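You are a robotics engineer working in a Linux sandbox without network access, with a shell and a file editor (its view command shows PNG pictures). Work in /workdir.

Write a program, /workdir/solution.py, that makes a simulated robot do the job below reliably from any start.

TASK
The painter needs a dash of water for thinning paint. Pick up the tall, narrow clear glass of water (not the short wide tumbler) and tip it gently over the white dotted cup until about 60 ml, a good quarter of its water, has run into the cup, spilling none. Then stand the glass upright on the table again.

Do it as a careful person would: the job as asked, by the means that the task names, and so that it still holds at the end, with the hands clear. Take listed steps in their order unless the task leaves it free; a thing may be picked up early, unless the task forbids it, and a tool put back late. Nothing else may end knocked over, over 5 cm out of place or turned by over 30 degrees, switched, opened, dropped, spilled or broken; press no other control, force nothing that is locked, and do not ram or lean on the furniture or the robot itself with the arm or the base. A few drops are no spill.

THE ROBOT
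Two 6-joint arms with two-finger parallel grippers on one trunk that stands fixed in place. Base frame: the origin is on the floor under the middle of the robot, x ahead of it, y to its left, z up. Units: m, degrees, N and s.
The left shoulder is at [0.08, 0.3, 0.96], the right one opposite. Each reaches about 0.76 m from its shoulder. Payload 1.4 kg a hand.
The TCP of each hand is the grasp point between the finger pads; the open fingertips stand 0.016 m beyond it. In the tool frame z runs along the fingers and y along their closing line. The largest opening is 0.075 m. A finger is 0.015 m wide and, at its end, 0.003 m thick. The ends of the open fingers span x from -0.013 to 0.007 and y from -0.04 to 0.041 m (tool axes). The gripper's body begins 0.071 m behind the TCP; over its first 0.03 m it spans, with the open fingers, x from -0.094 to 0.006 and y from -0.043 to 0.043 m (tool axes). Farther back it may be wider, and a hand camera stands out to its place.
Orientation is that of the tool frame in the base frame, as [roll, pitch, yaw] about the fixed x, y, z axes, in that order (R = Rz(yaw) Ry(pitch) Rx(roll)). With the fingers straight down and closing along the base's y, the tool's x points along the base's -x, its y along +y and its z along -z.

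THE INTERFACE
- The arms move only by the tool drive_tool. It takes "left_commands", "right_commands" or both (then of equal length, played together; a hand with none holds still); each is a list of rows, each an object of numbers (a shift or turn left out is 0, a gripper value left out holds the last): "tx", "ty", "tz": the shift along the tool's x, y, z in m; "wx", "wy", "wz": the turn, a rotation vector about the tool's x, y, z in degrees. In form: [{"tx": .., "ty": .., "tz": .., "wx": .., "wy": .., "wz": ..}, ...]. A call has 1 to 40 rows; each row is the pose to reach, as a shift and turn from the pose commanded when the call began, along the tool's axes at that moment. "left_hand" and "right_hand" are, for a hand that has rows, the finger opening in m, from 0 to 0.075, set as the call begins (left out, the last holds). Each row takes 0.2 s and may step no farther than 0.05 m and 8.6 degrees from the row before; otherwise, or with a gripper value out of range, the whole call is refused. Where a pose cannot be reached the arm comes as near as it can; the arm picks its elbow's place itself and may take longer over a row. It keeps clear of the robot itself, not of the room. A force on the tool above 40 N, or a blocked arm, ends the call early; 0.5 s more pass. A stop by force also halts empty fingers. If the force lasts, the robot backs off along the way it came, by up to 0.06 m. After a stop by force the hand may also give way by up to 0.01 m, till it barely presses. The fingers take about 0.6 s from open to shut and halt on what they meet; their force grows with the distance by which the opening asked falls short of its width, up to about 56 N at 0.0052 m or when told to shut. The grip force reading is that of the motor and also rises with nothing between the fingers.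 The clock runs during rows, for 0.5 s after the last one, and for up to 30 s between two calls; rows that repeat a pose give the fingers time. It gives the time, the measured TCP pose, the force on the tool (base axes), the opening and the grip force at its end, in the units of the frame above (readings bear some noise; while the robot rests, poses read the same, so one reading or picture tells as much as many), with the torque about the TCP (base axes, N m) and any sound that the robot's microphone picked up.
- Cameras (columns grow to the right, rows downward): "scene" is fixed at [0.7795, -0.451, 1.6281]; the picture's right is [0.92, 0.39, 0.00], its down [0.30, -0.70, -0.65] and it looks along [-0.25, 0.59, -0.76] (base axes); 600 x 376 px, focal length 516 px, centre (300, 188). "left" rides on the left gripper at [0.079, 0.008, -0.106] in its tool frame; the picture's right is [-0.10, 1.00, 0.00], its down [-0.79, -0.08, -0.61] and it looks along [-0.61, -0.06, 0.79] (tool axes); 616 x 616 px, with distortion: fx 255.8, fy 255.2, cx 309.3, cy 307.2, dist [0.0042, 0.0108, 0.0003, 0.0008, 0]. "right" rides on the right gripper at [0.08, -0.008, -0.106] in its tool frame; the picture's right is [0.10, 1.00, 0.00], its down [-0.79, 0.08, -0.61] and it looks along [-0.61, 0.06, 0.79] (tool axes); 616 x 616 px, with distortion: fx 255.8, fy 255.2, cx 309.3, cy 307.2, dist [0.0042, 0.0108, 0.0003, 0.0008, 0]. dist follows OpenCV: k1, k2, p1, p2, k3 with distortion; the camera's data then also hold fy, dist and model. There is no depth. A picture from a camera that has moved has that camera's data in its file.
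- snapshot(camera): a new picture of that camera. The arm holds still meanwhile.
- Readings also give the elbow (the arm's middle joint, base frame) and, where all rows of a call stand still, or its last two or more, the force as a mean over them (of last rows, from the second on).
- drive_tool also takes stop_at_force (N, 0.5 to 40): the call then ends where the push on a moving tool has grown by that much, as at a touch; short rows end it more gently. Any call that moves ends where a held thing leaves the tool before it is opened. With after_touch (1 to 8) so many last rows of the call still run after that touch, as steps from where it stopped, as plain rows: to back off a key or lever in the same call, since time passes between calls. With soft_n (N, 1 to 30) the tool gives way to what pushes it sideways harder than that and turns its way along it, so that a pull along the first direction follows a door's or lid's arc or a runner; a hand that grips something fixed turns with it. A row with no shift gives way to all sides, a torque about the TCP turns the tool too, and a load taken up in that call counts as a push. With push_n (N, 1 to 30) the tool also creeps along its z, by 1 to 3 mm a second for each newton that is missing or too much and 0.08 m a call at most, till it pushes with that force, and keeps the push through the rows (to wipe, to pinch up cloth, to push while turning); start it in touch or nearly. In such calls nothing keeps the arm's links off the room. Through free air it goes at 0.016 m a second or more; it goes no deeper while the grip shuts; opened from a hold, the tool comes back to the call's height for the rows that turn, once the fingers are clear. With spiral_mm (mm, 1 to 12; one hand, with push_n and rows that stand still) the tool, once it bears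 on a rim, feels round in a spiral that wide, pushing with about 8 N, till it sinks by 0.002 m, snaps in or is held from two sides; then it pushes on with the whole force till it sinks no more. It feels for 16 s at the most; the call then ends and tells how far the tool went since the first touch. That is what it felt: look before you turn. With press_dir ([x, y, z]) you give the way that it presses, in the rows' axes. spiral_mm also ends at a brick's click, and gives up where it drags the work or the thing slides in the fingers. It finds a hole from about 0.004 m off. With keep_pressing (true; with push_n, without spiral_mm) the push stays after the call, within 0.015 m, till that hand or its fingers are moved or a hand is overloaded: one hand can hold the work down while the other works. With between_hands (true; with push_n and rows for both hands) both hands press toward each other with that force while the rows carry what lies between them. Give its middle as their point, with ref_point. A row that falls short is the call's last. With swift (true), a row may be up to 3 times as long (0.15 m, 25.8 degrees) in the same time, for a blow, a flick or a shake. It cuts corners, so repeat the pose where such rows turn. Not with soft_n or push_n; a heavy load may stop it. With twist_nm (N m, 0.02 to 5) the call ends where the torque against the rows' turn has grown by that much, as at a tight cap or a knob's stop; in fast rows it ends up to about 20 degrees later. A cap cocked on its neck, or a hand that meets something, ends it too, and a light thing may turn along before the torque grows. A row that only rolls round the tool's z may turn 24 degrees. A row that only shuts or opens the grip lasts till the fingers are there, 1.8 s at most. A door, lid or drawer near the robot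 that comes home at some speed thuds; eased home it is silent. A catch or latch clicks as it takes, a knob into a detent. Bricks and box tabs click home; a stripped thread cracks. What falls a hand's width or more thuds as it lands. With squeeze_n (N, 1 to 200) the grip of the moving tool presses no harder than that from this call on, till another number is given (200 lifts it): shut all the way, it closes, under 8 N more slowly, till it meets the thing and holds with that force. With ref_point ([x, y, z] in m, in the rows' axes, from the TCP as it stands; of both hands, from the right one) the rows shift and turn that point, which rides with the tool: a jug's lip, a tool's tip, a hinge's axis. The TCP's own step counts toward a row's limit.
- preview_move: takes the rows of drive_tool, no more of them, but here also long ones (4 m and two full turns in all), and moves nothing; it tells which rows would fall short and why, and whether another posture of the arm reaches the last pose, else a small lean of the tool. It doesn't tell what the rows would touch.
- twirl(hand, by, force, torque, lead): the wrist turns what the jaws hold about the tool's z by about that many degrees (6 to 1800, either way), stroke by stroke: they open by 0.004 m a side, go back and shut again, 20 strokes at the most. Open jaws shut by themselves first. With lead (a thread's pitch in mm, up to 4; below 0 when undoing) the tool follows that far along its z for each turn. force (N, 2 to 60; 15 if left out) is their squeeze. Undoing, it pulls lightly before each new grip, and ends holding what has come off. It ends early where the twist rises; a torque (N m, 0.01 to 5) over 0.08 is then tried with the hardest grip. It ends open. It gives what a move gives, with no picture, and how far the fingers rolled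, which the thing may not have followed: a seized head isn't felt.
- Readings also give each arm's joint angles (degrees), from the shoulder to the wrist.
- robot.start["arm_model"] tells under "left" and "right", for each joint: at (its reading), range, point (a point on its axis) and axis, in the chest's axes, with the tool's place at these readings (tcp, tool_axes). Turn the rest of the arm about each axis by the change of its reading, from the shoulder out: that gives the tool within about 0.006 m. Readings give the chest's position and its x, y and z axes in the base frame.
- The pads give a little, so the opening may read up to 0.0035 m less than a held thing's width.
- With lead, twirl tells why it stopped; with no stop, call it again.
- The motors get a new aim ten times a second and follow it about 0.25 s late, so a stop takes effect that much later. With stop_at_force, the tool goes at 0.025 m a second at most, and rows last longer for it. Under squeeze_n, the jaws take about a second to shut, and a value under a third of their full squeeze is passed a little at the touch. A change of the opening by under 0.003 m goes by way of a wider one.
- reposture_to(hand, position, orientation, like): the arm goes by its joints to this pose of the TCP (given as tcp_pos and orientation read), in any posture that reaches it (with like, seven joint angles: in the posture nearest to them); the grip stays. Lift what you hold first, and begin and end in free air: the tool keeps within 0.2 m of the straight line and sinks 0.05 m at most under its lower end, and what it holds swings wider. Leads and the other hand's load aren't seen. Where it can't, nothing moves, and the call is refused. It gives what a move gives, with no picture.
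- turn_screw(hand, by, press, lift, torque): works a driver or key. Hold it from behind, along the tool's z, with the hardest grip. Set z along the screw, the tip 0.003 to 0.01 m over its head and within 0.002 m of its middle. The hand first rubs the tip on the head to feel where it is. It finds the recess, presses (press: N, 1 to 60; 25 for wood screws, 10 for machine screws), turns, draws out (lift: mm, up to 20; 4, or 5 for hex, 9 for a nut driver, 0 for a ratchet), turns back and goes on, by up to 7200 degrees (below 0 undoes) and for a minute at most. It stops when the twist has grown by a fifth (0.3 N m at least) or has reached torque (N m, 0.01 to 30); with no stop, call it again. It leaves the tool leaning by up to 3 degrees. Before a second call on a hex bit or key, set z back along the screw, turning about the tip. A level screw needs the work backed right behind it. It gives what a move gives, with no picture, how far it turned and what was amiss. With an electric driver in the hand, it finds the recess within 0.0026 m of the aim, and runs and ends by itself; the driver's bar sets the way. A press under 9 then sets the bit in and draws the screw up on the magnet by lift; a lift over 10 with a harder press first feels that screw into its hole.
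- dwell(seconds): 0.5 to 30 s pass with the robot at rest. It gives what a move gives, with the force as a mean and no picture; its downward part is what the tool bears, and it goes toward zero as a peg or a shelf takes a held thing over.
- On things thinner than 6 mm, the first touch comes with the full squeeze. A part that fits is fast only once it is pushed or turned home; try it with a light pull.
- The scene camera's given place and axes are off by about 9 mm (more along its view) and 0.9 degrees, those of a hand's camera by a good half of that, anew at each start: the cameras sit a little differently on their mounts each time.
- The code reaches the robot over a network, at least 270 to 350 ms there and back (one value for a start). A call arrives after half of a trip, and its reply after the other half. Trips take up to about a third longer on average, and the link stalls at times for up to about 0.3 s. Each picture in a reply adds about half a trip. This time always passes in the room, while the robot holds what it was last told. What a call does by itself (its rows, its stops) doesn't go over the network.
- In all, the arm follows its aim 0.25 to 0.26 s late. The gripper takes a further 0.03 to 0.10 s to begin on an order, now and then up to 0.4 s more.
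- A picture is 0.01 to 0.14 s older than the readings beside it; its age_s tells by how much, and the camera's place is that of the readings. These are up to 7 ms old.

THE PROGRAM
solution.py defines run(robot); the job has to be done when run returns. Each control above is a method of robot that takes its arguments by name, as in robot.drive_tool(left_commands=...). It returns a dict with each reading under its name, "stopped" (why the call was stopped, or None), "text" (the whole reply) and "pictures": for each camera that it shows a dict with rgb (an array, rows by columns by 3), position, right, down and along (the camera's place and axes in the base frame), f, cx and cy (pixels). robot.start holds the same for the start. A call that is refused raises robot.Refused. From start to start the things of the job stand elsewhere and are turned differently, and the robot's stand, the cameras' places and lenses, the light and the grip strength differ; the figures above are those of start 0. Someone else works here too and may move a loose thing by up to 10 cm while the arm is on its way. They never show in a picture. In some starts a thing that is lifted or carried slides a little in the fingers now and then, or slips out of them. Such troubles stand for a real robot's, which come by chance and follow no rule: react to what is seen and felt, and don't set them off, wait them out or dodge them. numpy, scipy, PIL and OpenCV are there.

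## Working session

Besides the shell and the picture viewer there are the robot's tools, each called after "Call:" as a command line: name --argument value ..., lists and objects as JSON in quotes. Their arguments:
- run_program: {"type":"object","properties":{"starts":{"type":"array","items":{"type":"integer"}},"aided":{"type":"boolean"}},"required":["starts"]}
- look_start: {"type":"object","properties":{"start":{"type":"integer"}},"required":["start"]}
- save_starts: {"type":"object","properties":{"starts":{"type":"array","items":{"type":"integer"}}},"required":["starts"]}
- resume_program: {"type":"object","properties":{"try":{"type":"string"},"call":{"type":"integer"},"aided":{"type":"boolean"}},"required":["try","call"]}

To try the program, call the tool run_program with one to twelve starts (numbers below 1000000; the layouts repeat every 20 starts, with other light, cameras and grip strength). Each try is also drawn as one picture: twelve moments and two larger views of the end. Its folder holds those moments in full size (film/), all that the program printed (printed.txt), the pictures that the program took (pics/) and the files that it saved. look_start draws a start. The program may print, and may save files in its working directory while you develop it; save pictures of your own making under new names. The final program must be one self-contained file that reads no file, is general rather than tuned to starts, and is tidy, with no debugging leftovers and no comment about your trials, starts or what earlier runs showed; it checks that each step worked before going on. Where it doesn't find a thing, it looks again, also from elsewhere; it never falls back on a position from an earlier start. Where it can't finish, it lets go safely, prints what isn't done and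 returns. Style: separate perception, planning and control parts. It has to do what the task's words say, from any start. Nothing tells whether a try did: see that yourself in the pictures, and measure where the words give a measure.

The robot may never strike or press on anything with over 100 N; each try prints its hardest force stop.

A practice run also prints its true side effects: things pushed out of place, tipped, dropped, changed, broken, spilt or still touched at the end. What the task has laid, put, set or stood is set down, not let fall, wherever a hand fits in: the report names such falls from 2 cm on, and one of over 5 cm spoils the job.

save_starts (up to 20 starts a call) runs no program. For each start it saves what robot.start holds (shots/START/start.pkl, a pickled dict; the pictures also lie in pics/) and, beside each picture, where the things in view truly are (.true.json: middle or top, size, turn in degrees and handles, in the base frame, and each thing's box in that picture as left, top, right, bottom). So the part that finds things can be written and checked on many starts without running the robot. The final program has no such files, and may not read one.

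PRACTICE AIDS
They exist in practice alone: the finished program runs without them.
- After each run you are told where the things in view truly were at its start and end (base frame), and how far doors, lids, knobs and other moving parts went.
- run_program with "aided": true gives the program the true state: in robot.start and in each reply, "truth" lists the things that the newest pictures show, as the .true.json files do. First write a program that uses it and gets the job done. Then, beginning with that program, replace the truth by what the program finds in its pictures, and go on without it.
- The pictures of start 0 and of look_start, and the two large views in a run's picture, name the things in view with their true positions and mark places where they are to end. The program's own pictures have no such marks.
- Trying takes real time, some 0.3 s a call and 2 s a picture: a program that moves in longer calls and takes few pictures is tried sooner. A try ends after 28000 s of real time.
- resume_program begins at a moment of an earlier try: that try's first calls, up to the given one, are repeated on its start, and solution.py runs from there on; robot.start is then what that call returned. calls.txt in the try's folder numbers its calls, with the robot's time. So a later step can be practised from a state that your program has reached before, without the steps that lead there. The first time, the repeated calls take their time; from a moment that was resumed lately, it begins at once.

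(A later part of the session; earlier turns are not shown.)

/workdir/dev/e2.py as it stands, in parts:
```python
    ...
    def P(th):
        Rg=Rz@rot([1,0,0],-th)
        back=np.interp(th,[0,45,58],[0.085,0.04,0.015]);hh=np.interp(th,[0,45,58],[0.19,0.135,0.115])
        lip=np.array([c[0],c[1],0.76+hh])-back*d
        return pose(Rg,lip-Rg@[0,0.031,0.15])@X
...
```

View /workdir/runs/003_start3/film.png

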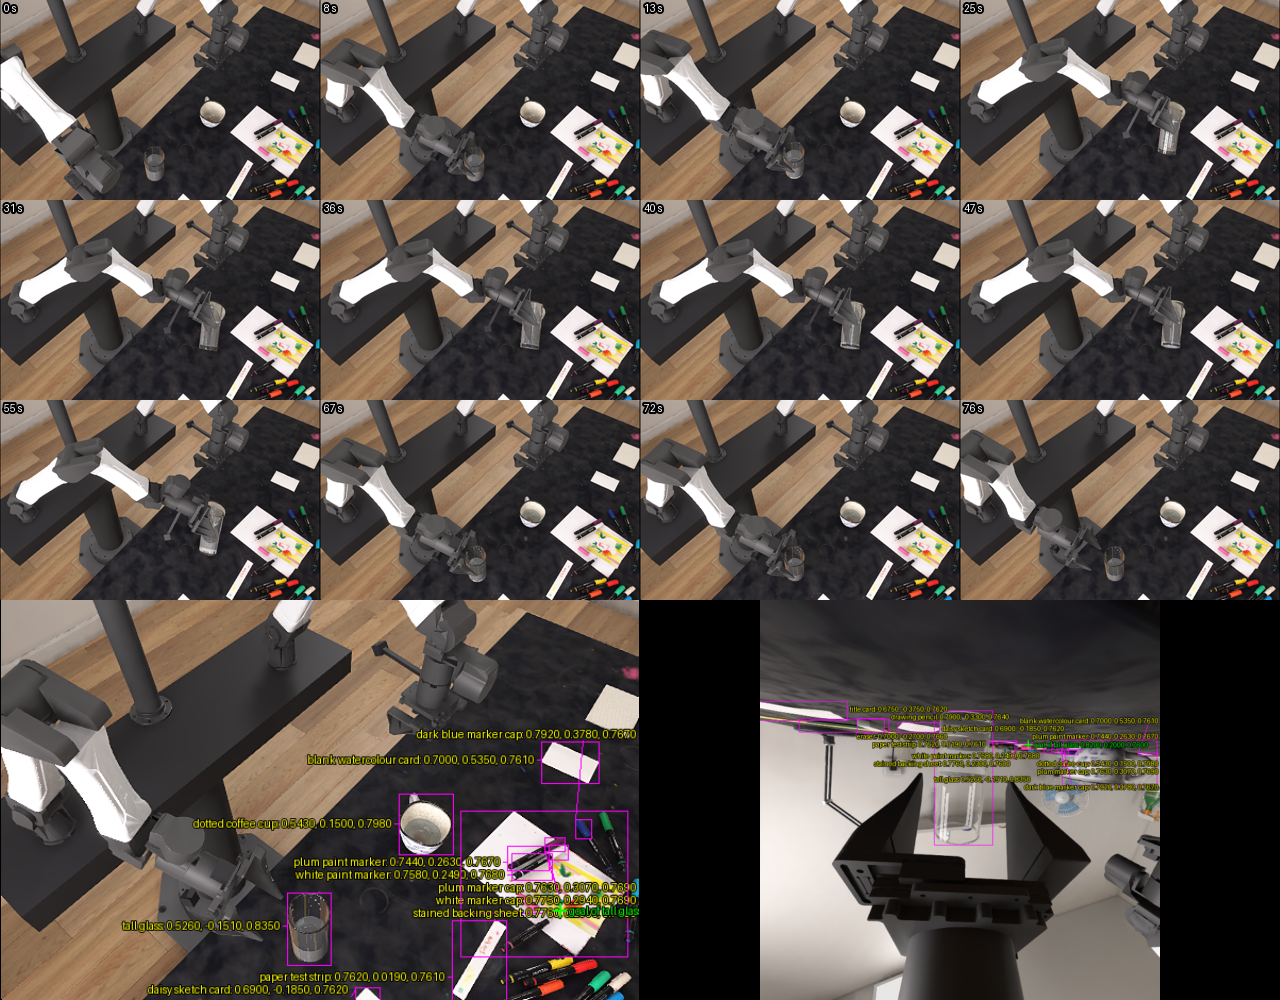

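```bash
cd /workdir/runs/003_start3; cat > /workdir/dev/mont.py <<'E'
import cv2,sys,numpy as np
def mont(ims,cols,out='/tmp/a.png',scale=1):
    ims=[cv2.resize(i,None,fx=scale,fy=scale,interpolation=cv2.INTER_AREA if scale<1 else cv2.INTER_CUBIC) for i in ims]
    h=max(i.shape[0] for i in ims);w=max(i.shape[1] for i in ims)
    ims=[cv2.copyMakeBorder(i,0,h-i.shape[0],0,w-i.shape[1],cv2.BORDER_CONSTANT) for i in ims]
    while len(ims)%cols: ims.append(ims[0]*0)
    cv2.imwrite(out,np.vstack([np.hstack(ims[k:k+cols]) for k in range(0,len(ims),cols)]))
if __name__=='__main__':
    cols=int(sys.argv[1]);sc=float(sys.argv[2])
    mont([cv2.imread(f) for f in sys.argv[3:]],cols,scale=sc)
E
python3 - <<'E'
import sys;sys.path.insert(0,'/workdir/dev')
from mont import *
mont([cv2.imread(f'pics/{n:03d}_right.png')[20:500,60:616] for n in (14,19,25,31,37,52)],3,scale=0.9)
E
```

```text
(no output)
```

View /tmp/a.png

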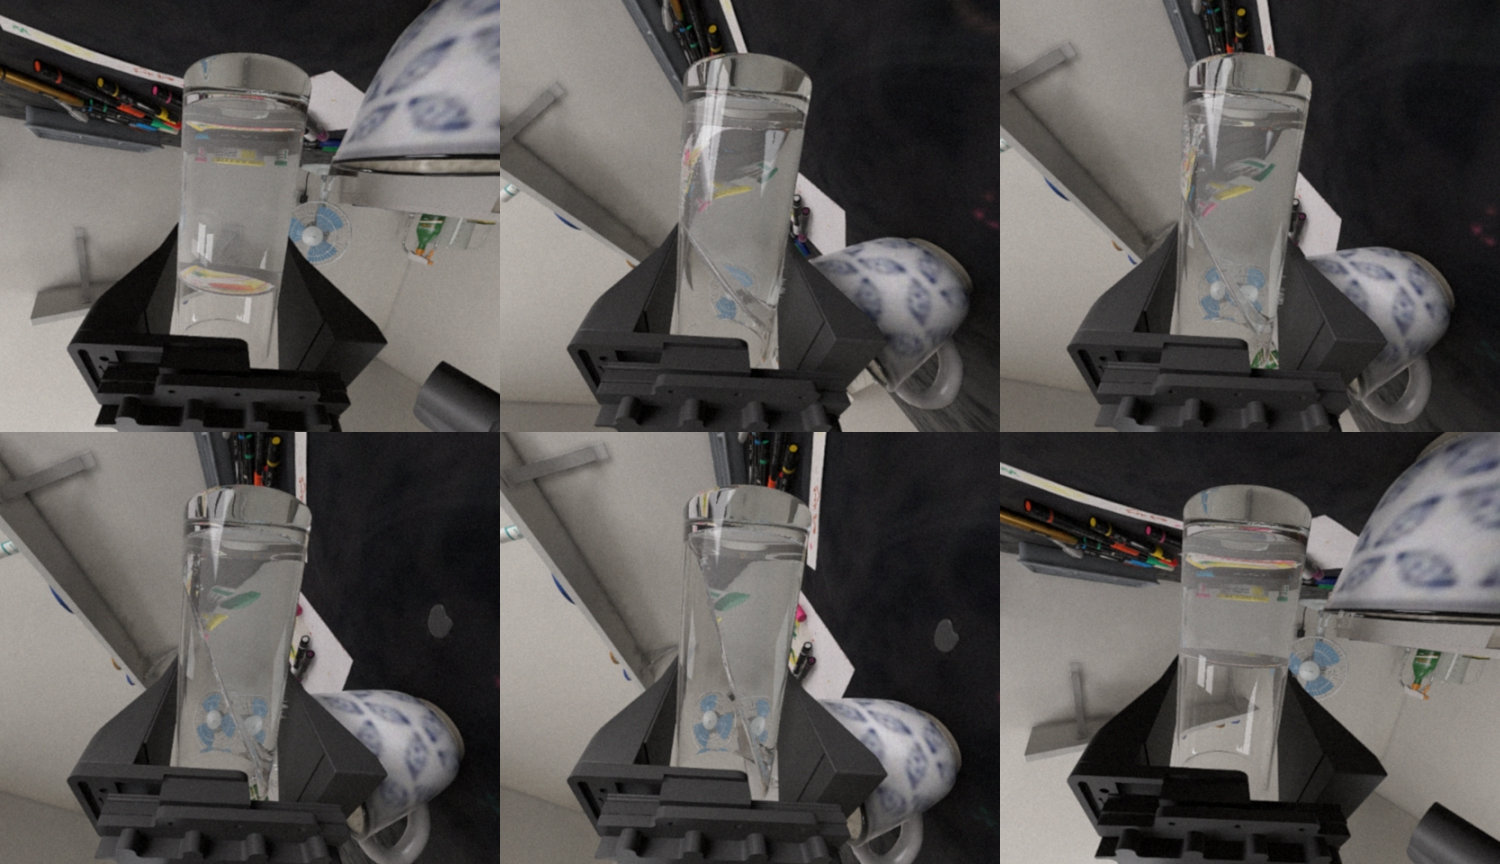

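```bash
cd /workdir/runs/003_start3; python3 - <<'E'
import sys;sys.path.insert(0,'/workdir/dev')
from mont import *
ims=[]
for n,t in zip((22,25,28,31,34,37,40,43,46,49),(56,60,63,66,68,70,'70d',72,60,30)):
    im=cv2.imread(f'pics/{n:03d}_right.png')[60:420,330:616].copy();im=(255*(im/255.)**0.7).astype(np.uint8);cv2.putText(im,str(t),(5,25),0,0.8,(0,255,255),2);ims.append(im)
mont(ims,5,scale=1)
E
```

```text
(no output)
```

View /tmp/a.png

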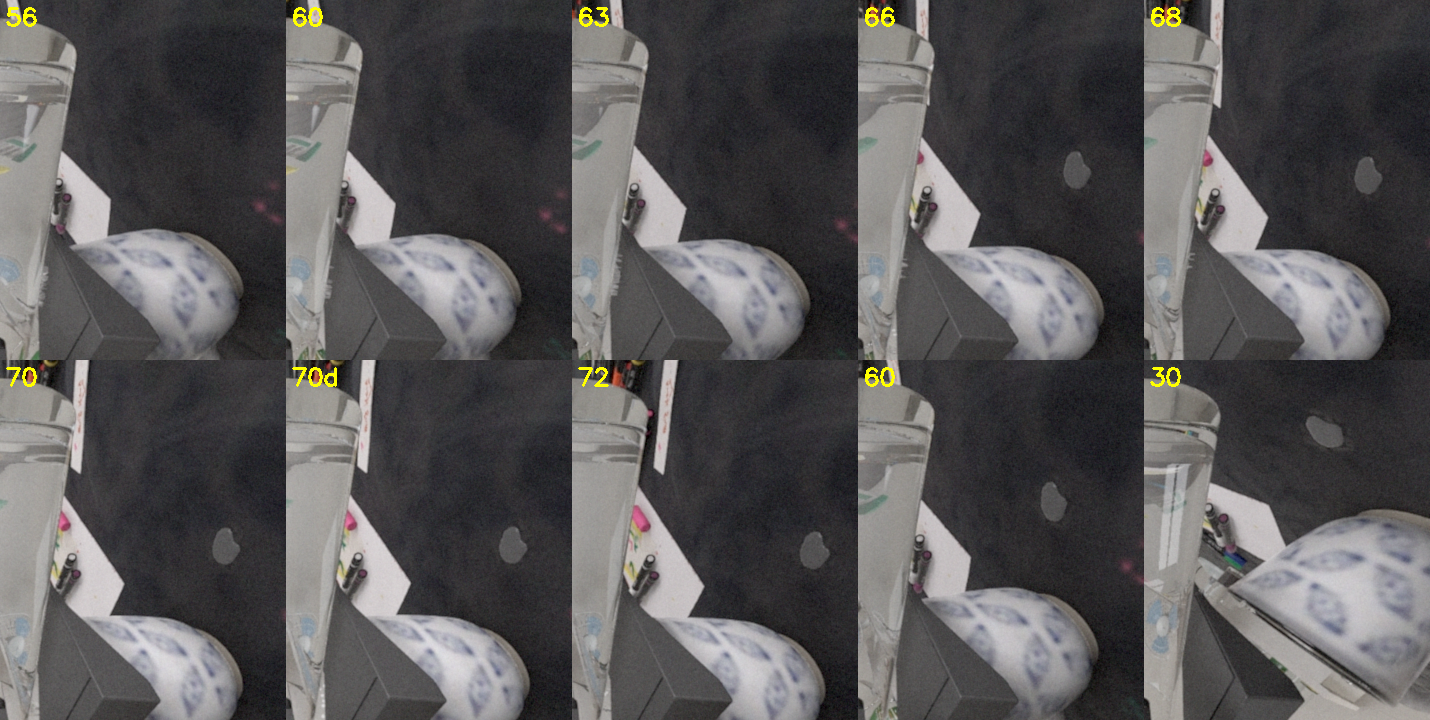

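```bash
cd /workdir/dev; cat > cam.py <<'E'
import numpy as np, cv2, json
class Cam:
    def __init__(s,p):
        s.pos=np.array(p['position'],float);R=np.array([p['right'],p['down'],p['along']],float).T
        U,_,V=np.linalg.svd(R);s.R=U@V
        s.f=np.array([p['f'],p.get('fy',p['f'])]);s.c=np.array([p['cx'],p['cy']]);s.d=np.array(p.get('dist',np.zeros(5)),float);s.rgb=p.get('rgb')
    def proj(s,P):
        c=(np.asarray(P)-s.pos)@s.R;x=c[...,0]/c[...,2];y=c[...,1]/c[...,2];r=x*x+y*y
        k1,k2,p1,p2,k3=s.d;g=1+r*(k1+r*(k2+r*k3))
        return np.stack([x*g+2*p1*x*y+p2*(r+2*x*x),y*g+p1*(r+2*y*y)+2*p2*x*y],-1)*s.f+s.c
def load(path):
    p=json.load(open(path+'.json'));p['rgb']=cv2.imread(path+'.png')[:,:,::-1].copy();return Cam(p)
def circ(c,r,z,n=60):
    a=np.linspace(0,2*np.pi,n);return np.c_[c[0]+r*np.cos(a),c[1]+r*np.sin(a),np.full(n,z)]
def draw(im,uv,col=(0,255,0),k=1,closed=False):
    cv2.polylines(im,[np.round(((uv+.5)*k-.5)*16).astype(np.int32)],closed,col,1,cv2.LINE_AA,4)
E
python3 - <<'E'
from cam import *;from mont import *
ims=[]
for f in ('../runs/002_start3/pics/003_right','../runs/002_start3/pics/008_right','../runs/003_start3/pics/065_right'):
    C=load(f);k=2;im=cv2.resize(C.rgb[:,:,::-1],None,fx=k,fy=k,interpolation=cv2.INTER_CUBIC);im=(255*(im/255.)**0.7).astype(np.uint8)
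    for z in (0.76,0.91): draw(im,C.proj(circ([.526,-.151],.031,z)),k=k)
    ims.append(im[60:900,420:900])
mont(ims,3)
E
```

```text
(no output)
```

View /tmp/a.png

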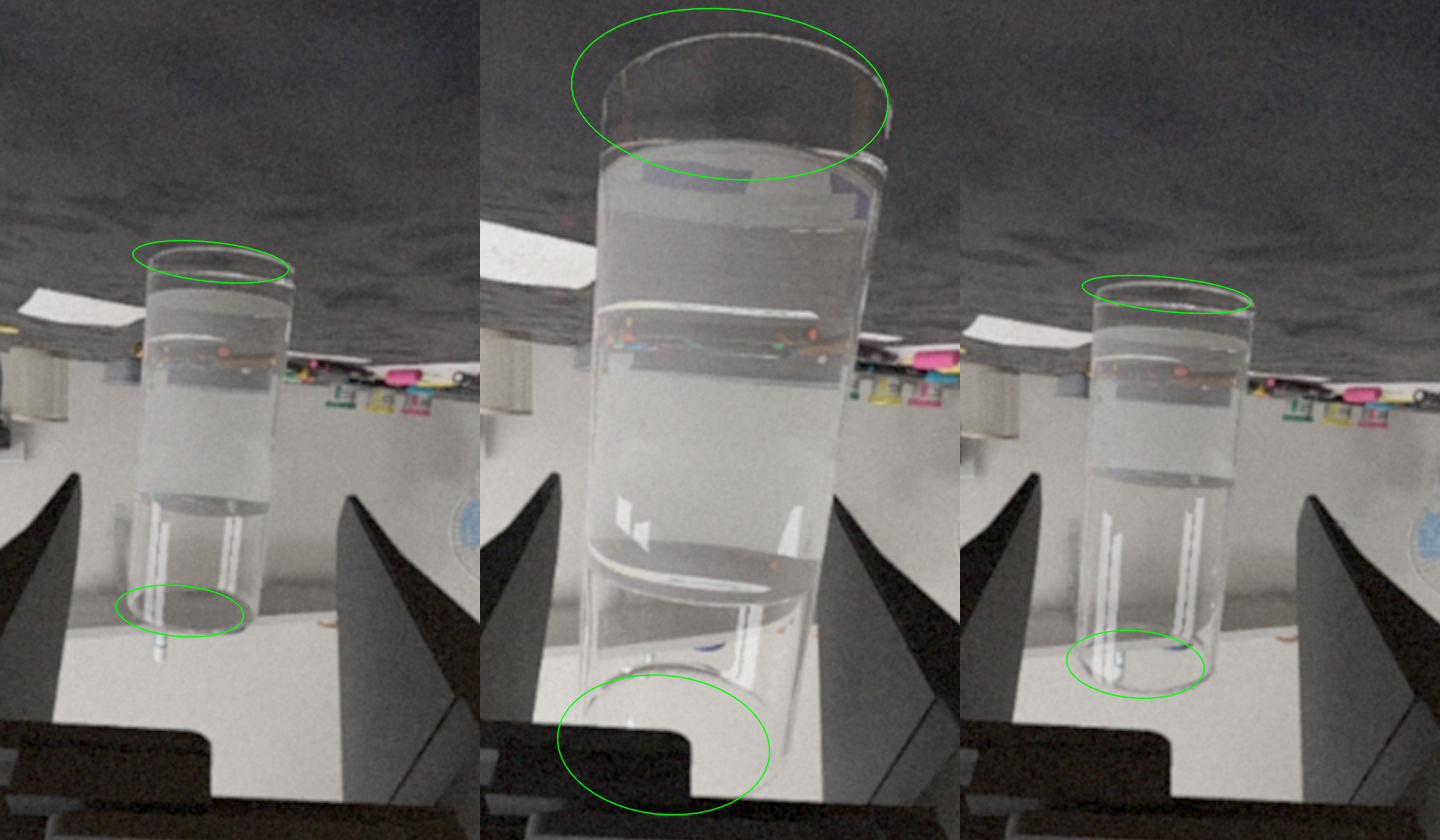

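```bash
cd /workdir/dev; cat > p0_head.py <<'E'
"""Pour about 60 ml of water from the tall glass into the dotted cup and stand the glass back.

Parts: geometry, perception (pictures to places and water levels), planning (kinematics,
clearance, choice of grasp and pour) and control (moving the soft arms, the job's steps).
Lengths are in m, angles in degrees, volumes in ml.
"""
from dataclasses import dataclass

import cv2
import numpy as np
from scipy.optimize import least_squares
from scipy.spatial.transform import Rotation

# ---------------------------------------------------------------- the things

TABLE_Z = 0.76
WANTED_ML = 60.0

GLASS_HEIGHT = 0.150
GLASS_FOOT_RADIUS = 0.0285
GLASS_RIM_RADIUS = 0.032

CUP_HEIGHT = 0.076
CUP_RADIUS = 0.050

# ------------------------------------------------------------------ geometry

X_AXIS, Y_AXIS, Z_AXIS = np.eye(3)


def turn(axis, degrees):
    """Rotation matrix (or a stack of them) about a unit axis."""
    return Rotation.from_rotvec(np.multiply.outer(degrees, axis), degrees=True).as_matrix()


def rotvec(rotation):
    return Rotation.from_matrix(rotation).as_rotvec(degrees=True)


def pose(rotation=np.eye(3), position=(0.0, 0.0, 0.0)):
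    """4 x 4 pose (or a stack of them)."""
    rotation, position = np.asarray(rotation, float), np.asarray(position, float)
    out = np.zeros(np.broadcast_shapes(rotation.shape[:-2], position.shape[:-1]) + (4, 4))
    out[..., :3, :3], out[..., :3, 3], out[..., 3, 3] = rotation, position, 1.0
    return out


def carry(frame, points):
    """Points given in a frame (or a stack of frames), expressed in its parent."""
    return points @ np.swapaxes(frame[..., :3, :3], -1, -2) + frame[..., None, :3, 3]


def unit(vectors):
    return vectors / np.maximum(np.linalg.norm(vectors, axis=-1, keepdims=True), 1e-12)


def heading(degrees):
    a = np.radians(degrees)
    return np.stack([np.cos(a), np.sin(a), np.zeros_like(a)], -1)


def bearing(vector):
    return np.degrees(np.arctan2(vector[..., 1], vector[..., 0]))


def nearest_rotation(matrix):
    u, _, v = np.linalg.svd(matrix)
    return u @ v


def between(start, end, step, swing):
    """Poses along the straight way from start (left out) to end."""
    shift = end[:3, 3] - start[:3, 3]
    spin = rotvec(end[:3, :3] @ start[:3, :3].T)
    count = int(np.ceil(max(np.linalg.norm(shift) / step, np.linalg.norm(spin) / swing, 1)))
    share = np.arange(1, count + 1) / count
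    return pose(turn(spin, share) @ start[:3, :3], start[:3, 3] + np.outer(share, shift))


def glass_radius(height):
    return GLASS_FOOT_RADIUS + (GLASS_RIM_RADIUS - GLASS_FOOT_RADIUS) * height / GLASS_HEIGHT


E
cat > p2_plan.py <<'E'
# ------------------------------------------------------------------ planning

class Chain:
    """Kinematics of one arm, on stacks of joint vectors."""

    STIFFNESS = np.array([80.0, 80.0, 80.0, 10.0, 10.0, 10.0])  # N m / rad
    SIDE_POSTURE = np.array([0.0, 50.0, 90.0, -30.0, 90.0, 0.0])

    def __init__(self, start, hand):
        model = start["arm_model"][hand]
        chest = pose(np.array(start["chest axes"]).T, start["chest position"])
        self.joints = [i for i, axis in enumerate(model["axis"]) if any(axis)]
        self.home = np.array(model["at"])[self.joints]
        self.limits = np.array(model["range"])[self.joints]
        self.axes = unit(np.array(model["axis"])[self.joints] @ chest[:3, :3].T)
        self.points = carry(chest, np.array(model["point"])[self.joints])
        self.tool = chest @ pose(nearest_rotation(np.array(model["tool_axes"]).T), model["tcp"])

    def forward(self, q):
        """Tool poses, with each joint's axis and a point on it."""
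        frame, axes, points = pose(position=np.zeros((len(q), 3))), [], []
        for axis, point, angle in zip(self.axes, self.points, (q - self.home).T):
            axes.append(frame[:, :3, :3] @ axis)
            points.append(carry(frame, point[None])[:, 0])
            spin = turn(axis, angle)
            frame = frame @ pose(spin, point - spin @ point)
        return frame @ self.tool, np.stack(axes, 1), np.stack(points, 1)

    def inverse(self, tools, seed=None):
        """Joint vectors for tool poses, and whether each pose is reached."""
        q = np.tile(self.SIDE_POSTURE if seed is None else seed, (len(tools), 1))
        if seed is None:
            q[:, 0] = bearing(tools[:, :3, 3] - self.points[0]) * self.axes[0, 2]
        for _ in range(30):
            now, axes, points = self.forward(q)
            spin = np.radians(rotvec(tools[:, :3, :3] @ np.swapaxes(now[:, :3, :3], 1, 2)))
            error = np.hstack([tools[:, :3, 3] - now[:, :3, 3], 0.2 * spin])
            miss = np.linalg.norm(error, axis=1)
            if miss.max() < 1e-4:
                break
            jac = np.concatenate([np.cross(axes, now[:, None, :3, 3] - points), 0.2 * axes], 2)
            step = np.linalg.solve(jac @ np.swapaxes(jac, 1, 2) + 3e-5 * np.eye(6),
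                                   jac @ error[..., None])[..., 0]
            step = np.degrees(step)
            step *= 15 / np.maximum(np.abs(step).max(1, keepdims=True), 15)
            q = np.clip(q + step, *self.limits.T)
        return q, miss < 1e-3

    def sag(self, q, weight, centre):
        """How far the joints give way under a weight (N) at a point of the tool frame."""
        tools, axes, points = self.forward(q)
        lever = np.cross(axes, carry(tools, centre[None]) - points)[..., 2]
        return np.degrees(-lever * np.reshape(weight, (-1, 1)) / self.STIFFNESS)

    def freedom(self, q):
        """Degrees left to the nearest joint limit or to the stretched elbow."""
        _, _, points = self.forward(q)
        upper, fore = unit(points[:, 2] - points[:, 1]), unit(points[:, 3] - points[:, 2])
        bend = np.degrees(np.arcsin(np.cross(upper, fore)[:, :2] ** 2 @ np.ones(2)) ** 0.5)
        bend = np.degrees(np.arccos(np.clip((upper * fore).sum(1), -1, 1)))
        margin = np.minimum(q - self.limits[:, 0], self.limits[:, 1] - q).min(1)
        return np.minimum(margin, bend - 5)


# Balls (x, y, z, radius) that cover the hand, in the tool frame.
HAND_BALLS = np.array(
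    [(x, side * y, z, r) for side in (-1, 1) for x, y, z, r in (
        (-0.003, 0.038, 0.008, 0.008), (-0.005, 0.040, -0.012, 0.010),
        (-0.006, 0.043, -0.034, 0.012), (-0.003, 0.052, -0.058, 0.011),
        (-0.028, 0.042, -0.058, 0.013), (-0.012, 0.026, -0.087, 0.020),
        (-0.044, 0.026, -0.087, 0.020), (-0.076, 0.026, -0.087, 0.020))]
    + [(-0.044, 0.0, -0.125, 0.040), (0.015, 0.0, -0.120, 0.012),
       (0.045, 0.0, -0.115, 0.012), (0.082, 0.0, -0.112, 0.021)])
GLASS_BALLS = np.array([(0.0, 0.0, z, glass_radius(z)) for z in np.linspace(0.03, 0.12, 7)]
                       + [(*(glass_radius(z) - 0.006) * heading(a)[:2], z, 0.006)
                          for z in (0.005, 0.132, 0.145) for a in np.arange(0.0, 360, 30)])


def arm_balls(chain, q):
    """Centres and radii of balls that cover the hand, the wrist and the forearm."""
    tools, _, points = chain.forward(q)
    links = np.stack([points[:, 4], points[:, 3], 0.7 * points[:, 3] + 0.3 * points[:, 2]], 1)
    return (np.concatenate([carry(tools, HAND_BALLS[:, :3]), links], 1),
            np.r_[HAND_BALLS[:, 3], 0.05, 0.045, 0.04])


def gap_to_column(centres, radii, foot, radius, height):
    """Least gap between balls and an upright cylinder."""
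    out = np.linalg.norm(centres[..., :2] - foot[:2], axis=-1) - radius
    over = centres[..., 2] - foot[2] - height
    gap = np.hypot(np.maximum(out, 0), np.maximum(over, 0)) + np.minimum(np.maximum(out, over), 0)
    return (gap - radii).min(-1)


@dataclass
class Cup:
    foot: np.ndarray
    handle: float = None  # bearing of the handle, None where it is not known

    def gap(self, centres, radii):
        gaps = [gap_to_column(centres, radii, self.foot, CUP_RADIUS + 0.002, CUP_HEIGHT)]
        if self.handle is None:
            gaps.append(gap_to_column(centres, radii, self.foot, 0.08, 0.07))
        else:
            grip = self.foot + 0.062 * heading(self.handle)
            gaps.append(gap_to_column(centres, radii, grip, 0.02, 0.07))
        return np.min(gaps, 0)


def upright(foot, yaw):
    """Pose of the glass: origin in the middle of its foot, z along it, x away from the hand."""
    return pose(turn(Z_AXIS, yaw), foot)


def side_grip(pitch, height):
    """Pose of the tool in the glass's frame: fingers level across it, camera underneath."""
    return pose(turn(Y_AXIS, 90.0 + pitch), (0.003, 0.0, height))


@dataclass
class Pour:
    direction: float  # bearing in which the glass tips
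    spin: float       # turn of the glass's frame about its own axis, from that bearing
    rise: float       # height of the lip over the cup's rim

    def poses(self, cup, tilts):
        """Poses of the glass that bring its lip over the cup as it tips."""
        tilts = np.asarray(tilts, float)
        back = np.interp(tilts, (0, 30, 45, 56), (0.100, 0.062, 0.036, 0.014))
        height = np.interp(tilts, (0, 30, 45, 56), (0.185, 0.165, 0.105 + self.rise,
                                                    CUP_HEIGHT + 0.004 + self.rise))
        height = height - np.interp(tilts, (56, 70), (0, 0.004))
        lip = cup.foot - np.outer(back, heading(self.direction)) + np.outer(height, Z_AXIS)
        lean = turn(Z_AXIS, self.direction) @ turn(Y_AXIS, tilts)
        return pose(lean @ turn(Z_AXIS, self.spin),
                    lip - lean @ (GLASS_RIM_RADIUS, 0.0, GLASS_HEIGHT))


@dataclass
class Plan:
    hand: str
    grip: np.ndarray
    yaw: float
    pour: Pour
    cost: float


GRIPS = ((20.0, 0.082), (15.0, 0.089), (10.0, 0.096), (5.0, 0.103))
STAND_OFF = 0.10


def shortfall(value, wanted):
    return np.maximum(1 - value / wanted, 0)


def plan_pour(chain, grip, cup, glass_foot):
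    """The best way to tip the glass over the cup with this grip, and its cost."""
    tilts = (0, 20, 40, 56, 65, 76)
    outward = bearing(cup.foot - chain.points[0])
    pours = [Pour(outward + side * (90 + swing), -side * (90 + twist), rise)
             for side in (-1, 1) for swing in range(-60, 31, 15) for twist in (-20, 0, 15)
             for rise in (0.034, 0.044, 0.056)]
    glasses = np.concatenate([pour.poses(cup, tilts) for pour in pours])
    q, reached = chain.inverse(glasses @ grip)
    centres, radii = arm_balls(chain, q)
    cup_gap = np.minimum(cup.gap(centres, radii),
                         cup.gap(carry(glasses, GLASS_BALLS[:, :3]), GLASS_BALLS[:, 3]))
    table_gap = (centres[..., 2] - radii).min(1) - cup.foot[2]
    freedom = chain.freedom(q)
    risk = (6 * shortfall(cup_gap, 0.018) + 4 * shortfall(table_gap, 0.02)
            + 3 * shortfall(freedom, 25.0) + np.abs(q[:, 4] - 90) / 100)
    risk[~reached | (freedom < 6) | (cup_gap < 0.006) | (table_gap < 0.008)] = np.inf
    way = np.linalg.norm(glasses[::len(tilts), :2, 3] - glass_foot[:2], axis=1)
    cost = risk.reshape(len(pours), -1).max(1) + 5 * way + [
        30 * pour.rise + abs(abs(pour.spin) - 90) / 60 for pour in pours]
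    best = int(np.argmin(cost))
    return pours[best], cost[best]


def plan_approach(chain, grip, glass_foot, cup):
    """The best bearing on which to come at the glass with this grip, and its cost."""
    swings = np.arange(-50.0, 51, 10)
    yaws = bearing(glass_foot - chain.points[0]) + swings
    ways = np.array([(-STAND_OFF, 0, 0.01), (-STAND_OFF / 2, 0, 0), (0, 0, 0), (0, 0, 0.04)])
    tools = (upright(glass_foot, yaws)[:, None] @ pose(position=ways) @ grip).reshape(-1, 4, 4)
    q, reached = chain.inverse(tools)
    cup_gap, freedom = cup.gap(*arm_balls(chain, q)), chain.freedom(q)
    risk = 5 * shortfall(cup_gap, 0.04) + 3 * shortfall(freedom, 25.0)
    risk[~reached | (freedom < 4) | (cup_gap < 0.008)] = np.inf
    cost = risk.reshape(len(yaws), -1).max(1) + np.abs(swings) / 50
    best = int(np.argmin(cost))
    return yaws[best], cost[best]


def plan_job(chains, glass_foot, cup):
    """The arm, grip, approach and pour with the most room, or None."""
    plans = []
    for hand, chain in chains.items():
        for rank, (pitch, height) in enumerate(GRIPS):
            grip = side_grip(pitch, height)
            yaw, cost = plan_approach(chain, grip, glass_foot, cup)
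            if np.isfinite(cost):
                pour, more = plan_pour(chain, grip, cup, glass_foot)
                plans.append(Plan(hand, grip, yaw, pour, cost + more + 0.4 * rank))
    return min((p for p in plans if np.isfinite(p.cost)), key=lambda p: p.cost, default=None)


E
sed -i '/bend = np.degrees(np.arcsin/d' p2_plan.py
cat > devlib.py <<'E'
import json,pickle,sys,os,time
import numpy as np
np.set_printoptions(precision=3,suppress=True,linewidth=200)
def src(*parts):
    ns={'__name__':'sol'}
    import types
    m=types.ModuleType('sol');sys.modules['sol']=m
    for p in parts: exec(compile(open('/workdir/dev/'+p).read(),p,'exec'),m.__dict__)
    return m
def truth(i):
    d={}
    for c in ('left','right','scene'):
        t=json.load(open(f'/workdir/shots/{i}/pics/000_{c}.true.json'))
        d.update({x['name']:x for x in t['things']})
    return gc(d)
def gc(d):
    g=np.array(d['tall glass']['centre']);g[2]=.76
    c=np.array(d['dotted coffee cup']['centre']);c[2]=.76;h=d['dotted coffee cup']['yaw']-90
    c[:2]-=0.015*np.array([np.cos(np.radians(h)),np.sin(np.radians(h))])
    return g,c,(h+180)%360-180
def start(i): return pickle.load(open(f'/workdir/shots/{i}/start.pkl','rb'))
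E
cat > t3.py <<'E'
from devlib import *
S=src('p0_head.py','p2_plan.py')
for i in range(20):
    s=start(i);g,c,h=truth(i);ch={k:S.Chain(s,k) for k in('left','right')}
    t=time.time();P=S.plan_job(ch,g,S.Cup(c,h));t=time.time()-t
    if P is None: print(i,None);continue
    C=ch[P.hand];q,_=C.inverse(np.concatenate([[S.upright(g,P.yaw)],P.pour.poses(S.Cup(c,h),[70])])@P.grip)
    print(i,P.hand,P.grip[2,3],round(P.yaw),'dir',round(P.pour.direction),P.pour.spin,P.pour.rise,'h',h,'cost',round(P.cost,2),q.round(0).ravel(),round(t,1))
E
python3 t3.py
```

```text
0 right 0.103 23 dir 113 -70 0.056 h -178.0 cost 3.71 [ 23.  71.  61. -37.  90.   0.  38.  63.  58. -10. 103. -66.] 1.6
1 right 0.103 63 dir 101 -70 0.056 h -11.0 cost 4.25 [ 23.  58.  89. -50.  51.  -4.  46.  61.  61.  -8. 120. -58.] 1.0
2 left 0.082 -38 dir 84 -70 0.056 h -175.0 cost 4.54 [ 38.  43. 108. -42.  90.  -0.   8.  26. 126. -37.  80.  72.] 0.8
3 left 0.096 -44 dir 73 -70 0.056 h 165.0 cost 4.29 [ 44.  55.  91. -46.  90.  -0.  21.  28. 125. -40.  91.  73.] 0.8
4 left 0.082 -34 dir 82 -70 0.056 h -71.0 cost 4.3 [ 34.  45. 104. -40.  90.   0.  10.  34. 112. -31.  79.  72.] 0.8
5 left 0.082 -30 dir 74 -70 0.056 h 144.0 cost 4.04 [ 30.  40. 116. -45.  90.   0.  18.  37. 107. -29.  79.  72.] 0.8
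6 right 0.103 33 dir 117 -90 0.056 h -4.0 cost 4.76 [ 33.  65.  73. -43.  90.  -0.  45.  79.  45. -31. 112. -69.] 0.8
7 left 0.082 -32 dir 81 -70 0.056 h -24.0 cost 4.18 [ 32.  46. 103. -39.  90.   0.  11.  29. 120. -35.  79.  72.] 0.8
8 right 0.103 27 dir 118 -70 0.056 h 128.0 cost 3.81 [ 27.  71.  61. -37.  90.   0.  44.  66.  52.  -7. 103. -66.] 0.9
9 left 0.096 -38 dir 72 -70 0.056 h 72.0 cost 4.24 [ 38.  52.  98. -50.  90.   0.  22.  24. 130. -42.  91.  73.] 0.8
10 left 0.096 -29 dir 76 -70 0.056 h 34.0 cost 3.95 [ 29.  69.  62. -31.  90.   0.  17.  41. 101. -30.  90.  72.] 0.9
11 left 0.096 -8 dir 64 -70 0.056 h 74.0 cost 4.24 [ 47.  52.  98. -46. 129.   8.  29.  32. 117. -37.  91.  73.] 0.8
12 left 0.096 -21 dir 64 -70 0.056 h 123.0 cost 4.05 [ 47.  51.  99. -49. 116.   5.  30.  33. 115. -36.  91.  73.] 0.9
13 left 0.096 -37 dir 68 -70 0.056 h -141.0 cost 3.84 [ 37.  57.  87. -44.  90.   0.  25.  41. 101. -30.  90.  72.] 0.8
14 right 0.096 17 dir 121 -70 0.056 h 83.0 cost 3.61 [ 17.  59.  82. -41.  90.  -0.  28.  45.  93. -26.  90. -72.] 0.5
15 left 0.103 -41 dir 49 -70 0.056 h -133.0 cost 4.23 [ 41.  80.  43. -27.  90.   0.  25.  46.  91. -26.  77.  66.] 1.1
16 right 0.096 25 dir 130 -70 0.056 h 120.0 cost 3.62 [ 25.  56.  89. -45.  90.   0.  37.  50.  84. -21.  90. -72.] 1.2
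17 left 0.096 -17 dir 67 -70 0.056 h -127.0 cost 4.16 [ 43.  55.  91. -45. 116.   5.  26.  33. 115. -36.  91.  73.] 1.3
18 left 0.096 -22 dir 85 -70 0.056 h -156.0 cost 4.32 [ 22.  76.  48. -23.  90.   0.   8.  32. 116. -36.  91.  73.] 1.0
19 left 0.096 -31 dir 81 -70 0.056 h 120.0 cost 4.18 [ 31.  57.  87. -44.  90.  -0.  13.  28. 124. -40.  91.  73.] 0.9
```

```bash
cd /workdir/dev; cat > t4.py <<'E'
from devlib import *
S=src('p0_head.py','p2_plan.py')
s=start(3);ch=S.Chain(s,'right');c=np.array([.56,.1,.76])
tilts=(0,20,40,50,56,65,76)
for hd in (-60,120):
 cup=S.Cup(c,hd)
 for pitch,h in ((20,.082),(10,.096)):
  for spin in (-90,-70):
   for rise in (.034,.05):
    grip=S.side_grip(pitch,h);P=S.Pour(125,spin,rise);G=P.poses(cup,tilts);q,ok=ch.inverse(G@grip)
    ce,r=S.arm_balls(ch,q);gb=S.carry(G,S.GLASS_BALLS[:,:3])
    print(hd,pitch,spin,rise,'hand',(cup.gap(ce,r)*1000).round(),'glass',(cup.gap(gb,S.GLASS_BALLS[:,3])*1000).round(),'tab',(((ce[...,2]-r).min(1)-.76)*1000).round(),(((gb[...,2]-S.GLASS_BALLS[:,3]).min(1)-.76)*1000).round())
E
python3 t4.py | sed 's/\. / /g;s/\.\]/]/g;s/  */ /g'
```

```text
-60 20 -90 0.034 hand [42 31 15 1 -7 -2 5] glass [21 31 24 11 1 11 24] tab [57 61 65 63 60 63 69] [34 33 37 36 35 53 78]
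-60 20 -90 0.05 hand [42 31 25 17 5 10 18] glass [21 31 31 23 14 26 40] tab [57 61 76 79 76 79 85] [34 33 47 52 51 69 94]
-60 20 -70 0.034 hand [40 28 13 0 -8 -2 8] glass [21 31 24 11 1 11 24] tab [57 77 83 70 62 68 78] [34 33 37 36 35 53 78]
-60 20 -70 0.05 hand [40 28 23 16 8 14 24] glass [21 31 31 23 14 26 40] tab [57 77 93 86 78 84 94] [34 33 48 52 51 69 94]
-60 10 -90 0.034 hand [57 43 25 6 -7 -3 3] glass [21 31 24 11 1 11 24] tab [49 53 59 57 55 65 70] [34 33 37 36 35 53 78]
-60 10 -90 0.05 hand [57 43 35 20 8 12 18] glass [21 31 31 23 14 26 40] tab [49 53 70 73 71 81 86] [34 33 47 52 51 69 94]
-60 10 -70 0.034 hand [55 42 25 7 -5 1 10] glass [21 31 24 11 1 11 24] tab [49 67 86 80 70 74 82] [34 33 37 36 35 53 78]
-60 10 -70 0.05 hand [55 42 35 22 10 15 24] glass [21 31 31 23 14 26 40] tab [49 67 96 96 86 90 98] [34 33 48 52 51 69 94]
120 20 -90 0.034 hand [51 42 22 4 -7 -2 6] glass [51 56 42 24 12 17 25] tab [57 61 65 63 60 63 69] [34 33 37 36 35 53 78]
120 20 -90 0.05 hand [51 42 30 17 5 10 18] glass [51 56 49 37 25 32 40] tab [57 61 76 79 76 79 85] [34 33 47 52 51 69 94]
120 20 -70 0.034 hand [50 41 26 13 3 9 17] glass [51 56 42 24 12 17 25] tab [57 77 83 70 62 68 78] [34 33 37 36 35 53 78]
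120 20 -70 0.05 hand [50 41 32 20 9 18 29] glass [51 56 49 37 25 32 40] tab [57 77 93 86 78 84 94] [34 33 48 52 51 69 94]
120 10 -90 0.034 hand [63 48 25 6 -7 -3 3] glass [51 56 42 24 12 17 25] tab [49 53 59 57 55 65 70] [34 33 37 36 35 53 78]
120 10 -90 0.05 hand [63 48 35 20 8 12 18] glass [51 56 49 37 25 32 40] tab [49 53 70 73 71 81 86] [34 33 47 52 51 69 94]
120 10 -70 0.034 hand [62 47 26 7 -5 1 10] glass [51 56 42 24 12 17 25] tab [49 67 86 80 70 74 82] [34 33 37 36 35 53 78]
120 10 -70 0.05 hand [62 47 35 22 10 15 24] glass [51 56 49 37 25 32 40] tab [49 67 96 96 86 90 98] [34 33 48 52 51 69 94]
```

```bash
cd /workdir/dev; python3 - <<'E'
s=open('p2_plan.py').read()
a=s.index('        back = np.interp(tilts');b=s.index('        lip = cup.foot')
s=s[:a]+'''        back = np.interp(tilts, (0, 30, 45, 56, 62), (0.105, 0.068, 0.042, 0.022, 0.013))
        over = np.interp(tilts, (45, 56, 62, 70), (0.028, 0.014, 0.007, 0.0)) + self.rise
        height = np.where(tilts < 45, np.interp(tilts, (0, 45), (0.185, CUP_HEIGHT + over[0])),
                          CUP_HEIGHT + over)
'''.replace('over[0]','0.028 + self.rise')+s[b:]
s=s.replace("for rise in (0.034, 0.044, 0.056)]","for rise in (0.040, 0.048, 0.056)]").replace("tilts = (0, 20, 40, 56, 65, 76)","tilts = (0, 20, 40, 56, 62, 68, 76)")
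open('p2_plan.py','w').write(s)
E
cat > p3_arm.py <<'E'
# ------------------------------------------------------------------- control

class Halt(Exception):
    """A step did not work."""


class Arm:
    """Moves one soft arm so that its readings follow the wanted poses."""

    FRICTION = np.array([0.22, 0.75, 0.5, 0.8, 0.4, 0.25])  # degrees by which a joint trails

    def __init__(self, robot, hand):
        self.robot, self.hand = robot, hand
        self.chain = Chain(robot.start, hand)
        self.reply = robot.start
        self.weight, self.centre = 0.0, np.zeros(3)
        self.lead, self.bias = np.zeros(6), np.zeros(6)
        self.q = self.chain.home
        self.command = self.tool

    @property
    def tool(self):
        angles = self.reply[f"{self.hand}_orientation"]
        return pose(Rotation.from_euler("xyz", angles, degrees=True).as_matrix(),
                    self.reply[f"{self.hand}_tcp_pos"])

    @property
    def width(self):
        return self.reply[f"{self.hand}_width"]

    def _note(self, reply):
        self.reply = reply
        seed = np.array(reply[f"{self.hand}_joint angles"])[self.chain.joints]
        self.q = self.chain.inverse(self.tool[None], seed)[0][0]

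    def reposture(self, tool):
        angles = Rotation.from_matrix(tool[:3, :3]).as_euler("xyz", degrees=True)
        self._note(self.robot.reposture_to(hand=self.hand, position=tool[:3, 3].tolist(),
                                           orientation=angles.tolist()))
        self.command, self.lead, self.bias = tool, np.zeros(6), np.zeros(6)

    def _send(self, commands, **options):
        for first in range(0, len(commands), 40):
            part = commands[first:first + 40]
            steps = np.linalg.inv(self.command) @ part
            rows = [dict(zip(("tx", "ty", "tz", "wx", "wy", "wz"), row))
                    for row in np.hstack([steps[:, :3, 3], rotvec(steps[:, :3, :3])]).tolist()]
            self._note(self.robot.drive_tool(**{f"{self.hand}_commands": rows}, **options))
            self.command = part[-1]
            if self.reply["stopped"]:
                raise Halt(f"the {self.hand} arm was stopped: {self.reply['stopped']}")

    def run_joints(self, path, weight=None, learn=True):
        """Follow joint vectors, leading each joint by its sag and friction."""
        weight = self.weight if weight is None else weight
        leads, moves = [], np.diff(np.vstack([self.q, path]), axis=0)
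        for move in moves:
            self.lead = np.clip(self.lead + 3 * move, -self.FRICTION, self.FRICTION)
            leads.append(self.lead)
        weights = np.linspace(self.weight, weight, len(path) + 1)[1:]
        aims = path + leads + self.bias - self.chain.sag(path, weights, self.centre)
        self.weight = weight
        self.dbg = dict(qd=path[-1], qc=aims[-1], lead=self.lead, bias=self.bias)
        self._send(self.chain.forward(aims)[0])
        if learn:
            self.bias = np.clip(self.bias + 0.6 * (path[-1] - self.q), -2.5, 2.5)

    def run(self, tools, **options):
        path, reached = self.chain.inverse(tools, self.q)
        if not reached.all():
            raise Halt(f"the {self.hand} arm cannot reach where it has to go")
        self.run_joints(path, **options)

    def line(self, tool, step=0.015, swing=4.0, **options):
        self.run(between(self.tool, tool, step, swing), **options)

    def swing_to(self, tool):
        """Go by the joints, in free air."""
        goal, _ = self.chain.inverse(tool[None])
        count = int(np.abs(goal[0] - self.q).max() / 5) + 2
        self.run_joints(np.linspace(self.q, goal[0], count + 1)[1:])

    def fingers(self, width, rows=4):
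        self._send(np.repeat(self.command[None], rows, 0), **{f"{self.hand}_hand": width})


E
cat > dev_log.py <<'E'
import pickle
LOG=[]
def things(rep):
    return {x['name']:x for x in rep.get('truth') or []}
def note(A,tag,cams=(),**more):
    tr={};pics={}
    for c in cams:
        r=A.robot.snapshot(camera=c);tr.update(things(r));p=r['pictures'][c];pics[c]={k:v for k,v in p.items() if k!='rgb'}
        cv2.imwrite(f'{tag}_{c}.png',p['rgb'][:,:,::-1])
    tr={k:v for k,v in tr.items() if k in('tall glass','dotted coffee cup')}
    LOG.append(dict(tag=tag,hand=A.hand,tool=A.tool,q=A.q,dbg=getattr(A,'dbg',None),truth=tr,pics=pics,W=A.weight,rep={k:v for k,v in A.reply.items() if k not in('pictures','truth')},**more))
    pickle.dump(LOG,open('log.pkl','wb'))
    return tr
def gc(d):
    g=np.array(d['tall glass']['centre']);g[2]=.76
    c=np.array(d['dotted coffee cup']['centre']);c[2]=.76;h=d['dotted coffee cup']['yaw']-90
    c-=0.015*heading(h)
    return g,Cup(c,h)
E
cat > e3.py <<'E'
def run(robot):
    g,cup=gc(things(robot.start))
    arms={h:Arm(robot,h) for h in('left','right')}
    P=plan_job({h:a.chain for h,a in arms.items()},g,cup)
    A=arms[P.hand]
    for h,a in arms.items():
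        s=1 if h=='left' else -1
        a.reposture(pose(turn(Z_AXIS,s*25 if a is not A else 0)@turn(Y_AXIS,170),(0.30,s*(0.42 if a is not A else 0.3),0.98)))
    tr=note(A,'park',['scene'],plan=(P.yaw,P.grip,P.pour.direction,P.pour.spin,P.pour.rise))
    G=upright(g,P.yaw)
    at=lambda d,z=0: G@pose(position=(-d,0,z))@P.grip
    A.swing_to(at(0.13,0.09));note(A,'far',[P.hand])
    A.line(at(0.10,0.01));tr=note(A,'pre',[P.hand,'scene'])
    g,cup=gc(tr);G=upright(g,P.yaw)
    A.line(at(0.10,0.0));
    A.line(at(0.055),step=0.01);note(A,'near',[P.hand])
    A.line(at(0.0),step=0.01);note(A,'at',[P.hand])
    A.fingers(0.0);tr=note(A,'grip',[P.hand,'scene'])
    g,cup=gc(tr);G=upright(g,P.yaw)
    X=np.linalg.inv(G)@A.tool;A.centre=np.linalg.inv(X)[:3]@(0,0,0.058,1)
    A.run(np.repeat(A.tool[None],4,0),weight=5.0,learn=False)
    A.line(G@pose(position=(0,0,0.035))@X,step=0.01);tr=note(A,'lift',[P.hand],X=X)
    A.line(P.pour.poses(cup,[0])[0]@X);tr=note(A,'t0',[P.hand,'scene'])
    cup=gc(tr)[1]
    A.run(P.pour.poses(cup,np.arange(3,31,3))@X);note(A,'t30',[P.hand])
    A.run(P.pour.poses(cup,np.arange(32,46,2))@X);note(A,'t44',[P.hand])
    A.run(P.pour.poses(cup,np.arange(45,56,2))@X);note(A,'t55',[P.hand,'scene'])
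    A.run(P.pour.poses(cup,np.linspace(55,70,9)[1:])@X);note(A,'t70',[P.hand])
    A.run(P.pour.poses(cup,np.linspace(70,0,25)[1:])@X,weight=4.4);note(A,'b0',[P.hand,'scene'])
    A.line(G@pose(position=(0,0,0.03))@X);note(A,'back',[P.hand])
    A.line(G@X,step=0.005,learn=False)
    A.run(np.repeat((G@X)[None],4,0),weight=0.0,learn=False);note(A,'down',[P.hand])
    A.fingers(0.075)
    A.line(at(0.09,0.01),step=0.01);note(A,'away',[P.hand,'scene'])
E
cat p0_head.py p2_plan.py p3_arm.py dev_log.py e3.py > ../solution.py; python3 t3.py | cut -c1-60
```

```text
0 right 0.089 23 dir 128 -90 0.056 h -178.0 cost 2.53 [ 23. 
1 right 0.089 63 dir 131 -90 0.056 h -11.0 cost 3.36 [ 24.  
2 left 0.082 -38 dir 69 -70 0.056 h -175.0 cost 3.21 [ 38.  
3 left 0.082 -44 dir 73 -70 0.056 h 165.0 cost 3.26 [ 44.  5
4 left 0.082 -34 dir 97 -90 0.056 h -71.0 cost 2.75 [ 34.  4
5 left 0.082 -30 dir 74 -90 0.056 h 144.0 cost 2.49 [ 30.  4
6 right 0.103 33 dir 117 -90 0.056 h -4.0 cost 3.55 [ 33.  6
7 left 0.082 -32 dir 81 -70 0.056 h -24.0 cost 2.91 [ 32.  4
8 left 0.082 -13 dir 109 -90 0.056 h 128.0 cost 2.79 [ 25.  
9 right 0.082 24 dir 133 -90 0.056 h 72.0 cost 2.9 [ 24.  38
10 left 0.082 -29 dir 91 -90 0.056 h 34.0 cost 2.38 [ 29.  7
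11 right 0.082 36 dir 81 -70 0.056 h 74.0 cost 2.83 [ 22.  3
12 left 0.082 -31 dir 79 -90 0.056 h 123.0 cost 2.31 [ 43.  
13 left 0.082 -27 dir 83 -90 0.056 h -141.0 cost 2.42 [ 40. 
14 right 0.082 17 dir 136 -90 0.056 h 83.0 cost 2.12 [ 17.  
15 right 0.082 11 dir 119 -90 0.056 h -133.0 cost 2.74 [ 11.
16 right 0.082 25 dir 145 -90 0.056 h 120.0 cost 2.3 [ 25.  
17 right 0.082 23 dir 127 -90 0.056 h -127.0 cost 2.67 [ 23.
18 left 0.089 -22 dir 115 -90 0.056 h -156.0 cost 3.7 [ 22. 
19 left 0.082 -31 dir 111 -90 0.056 h 120.0 cost 3.14 [ 31. 
```

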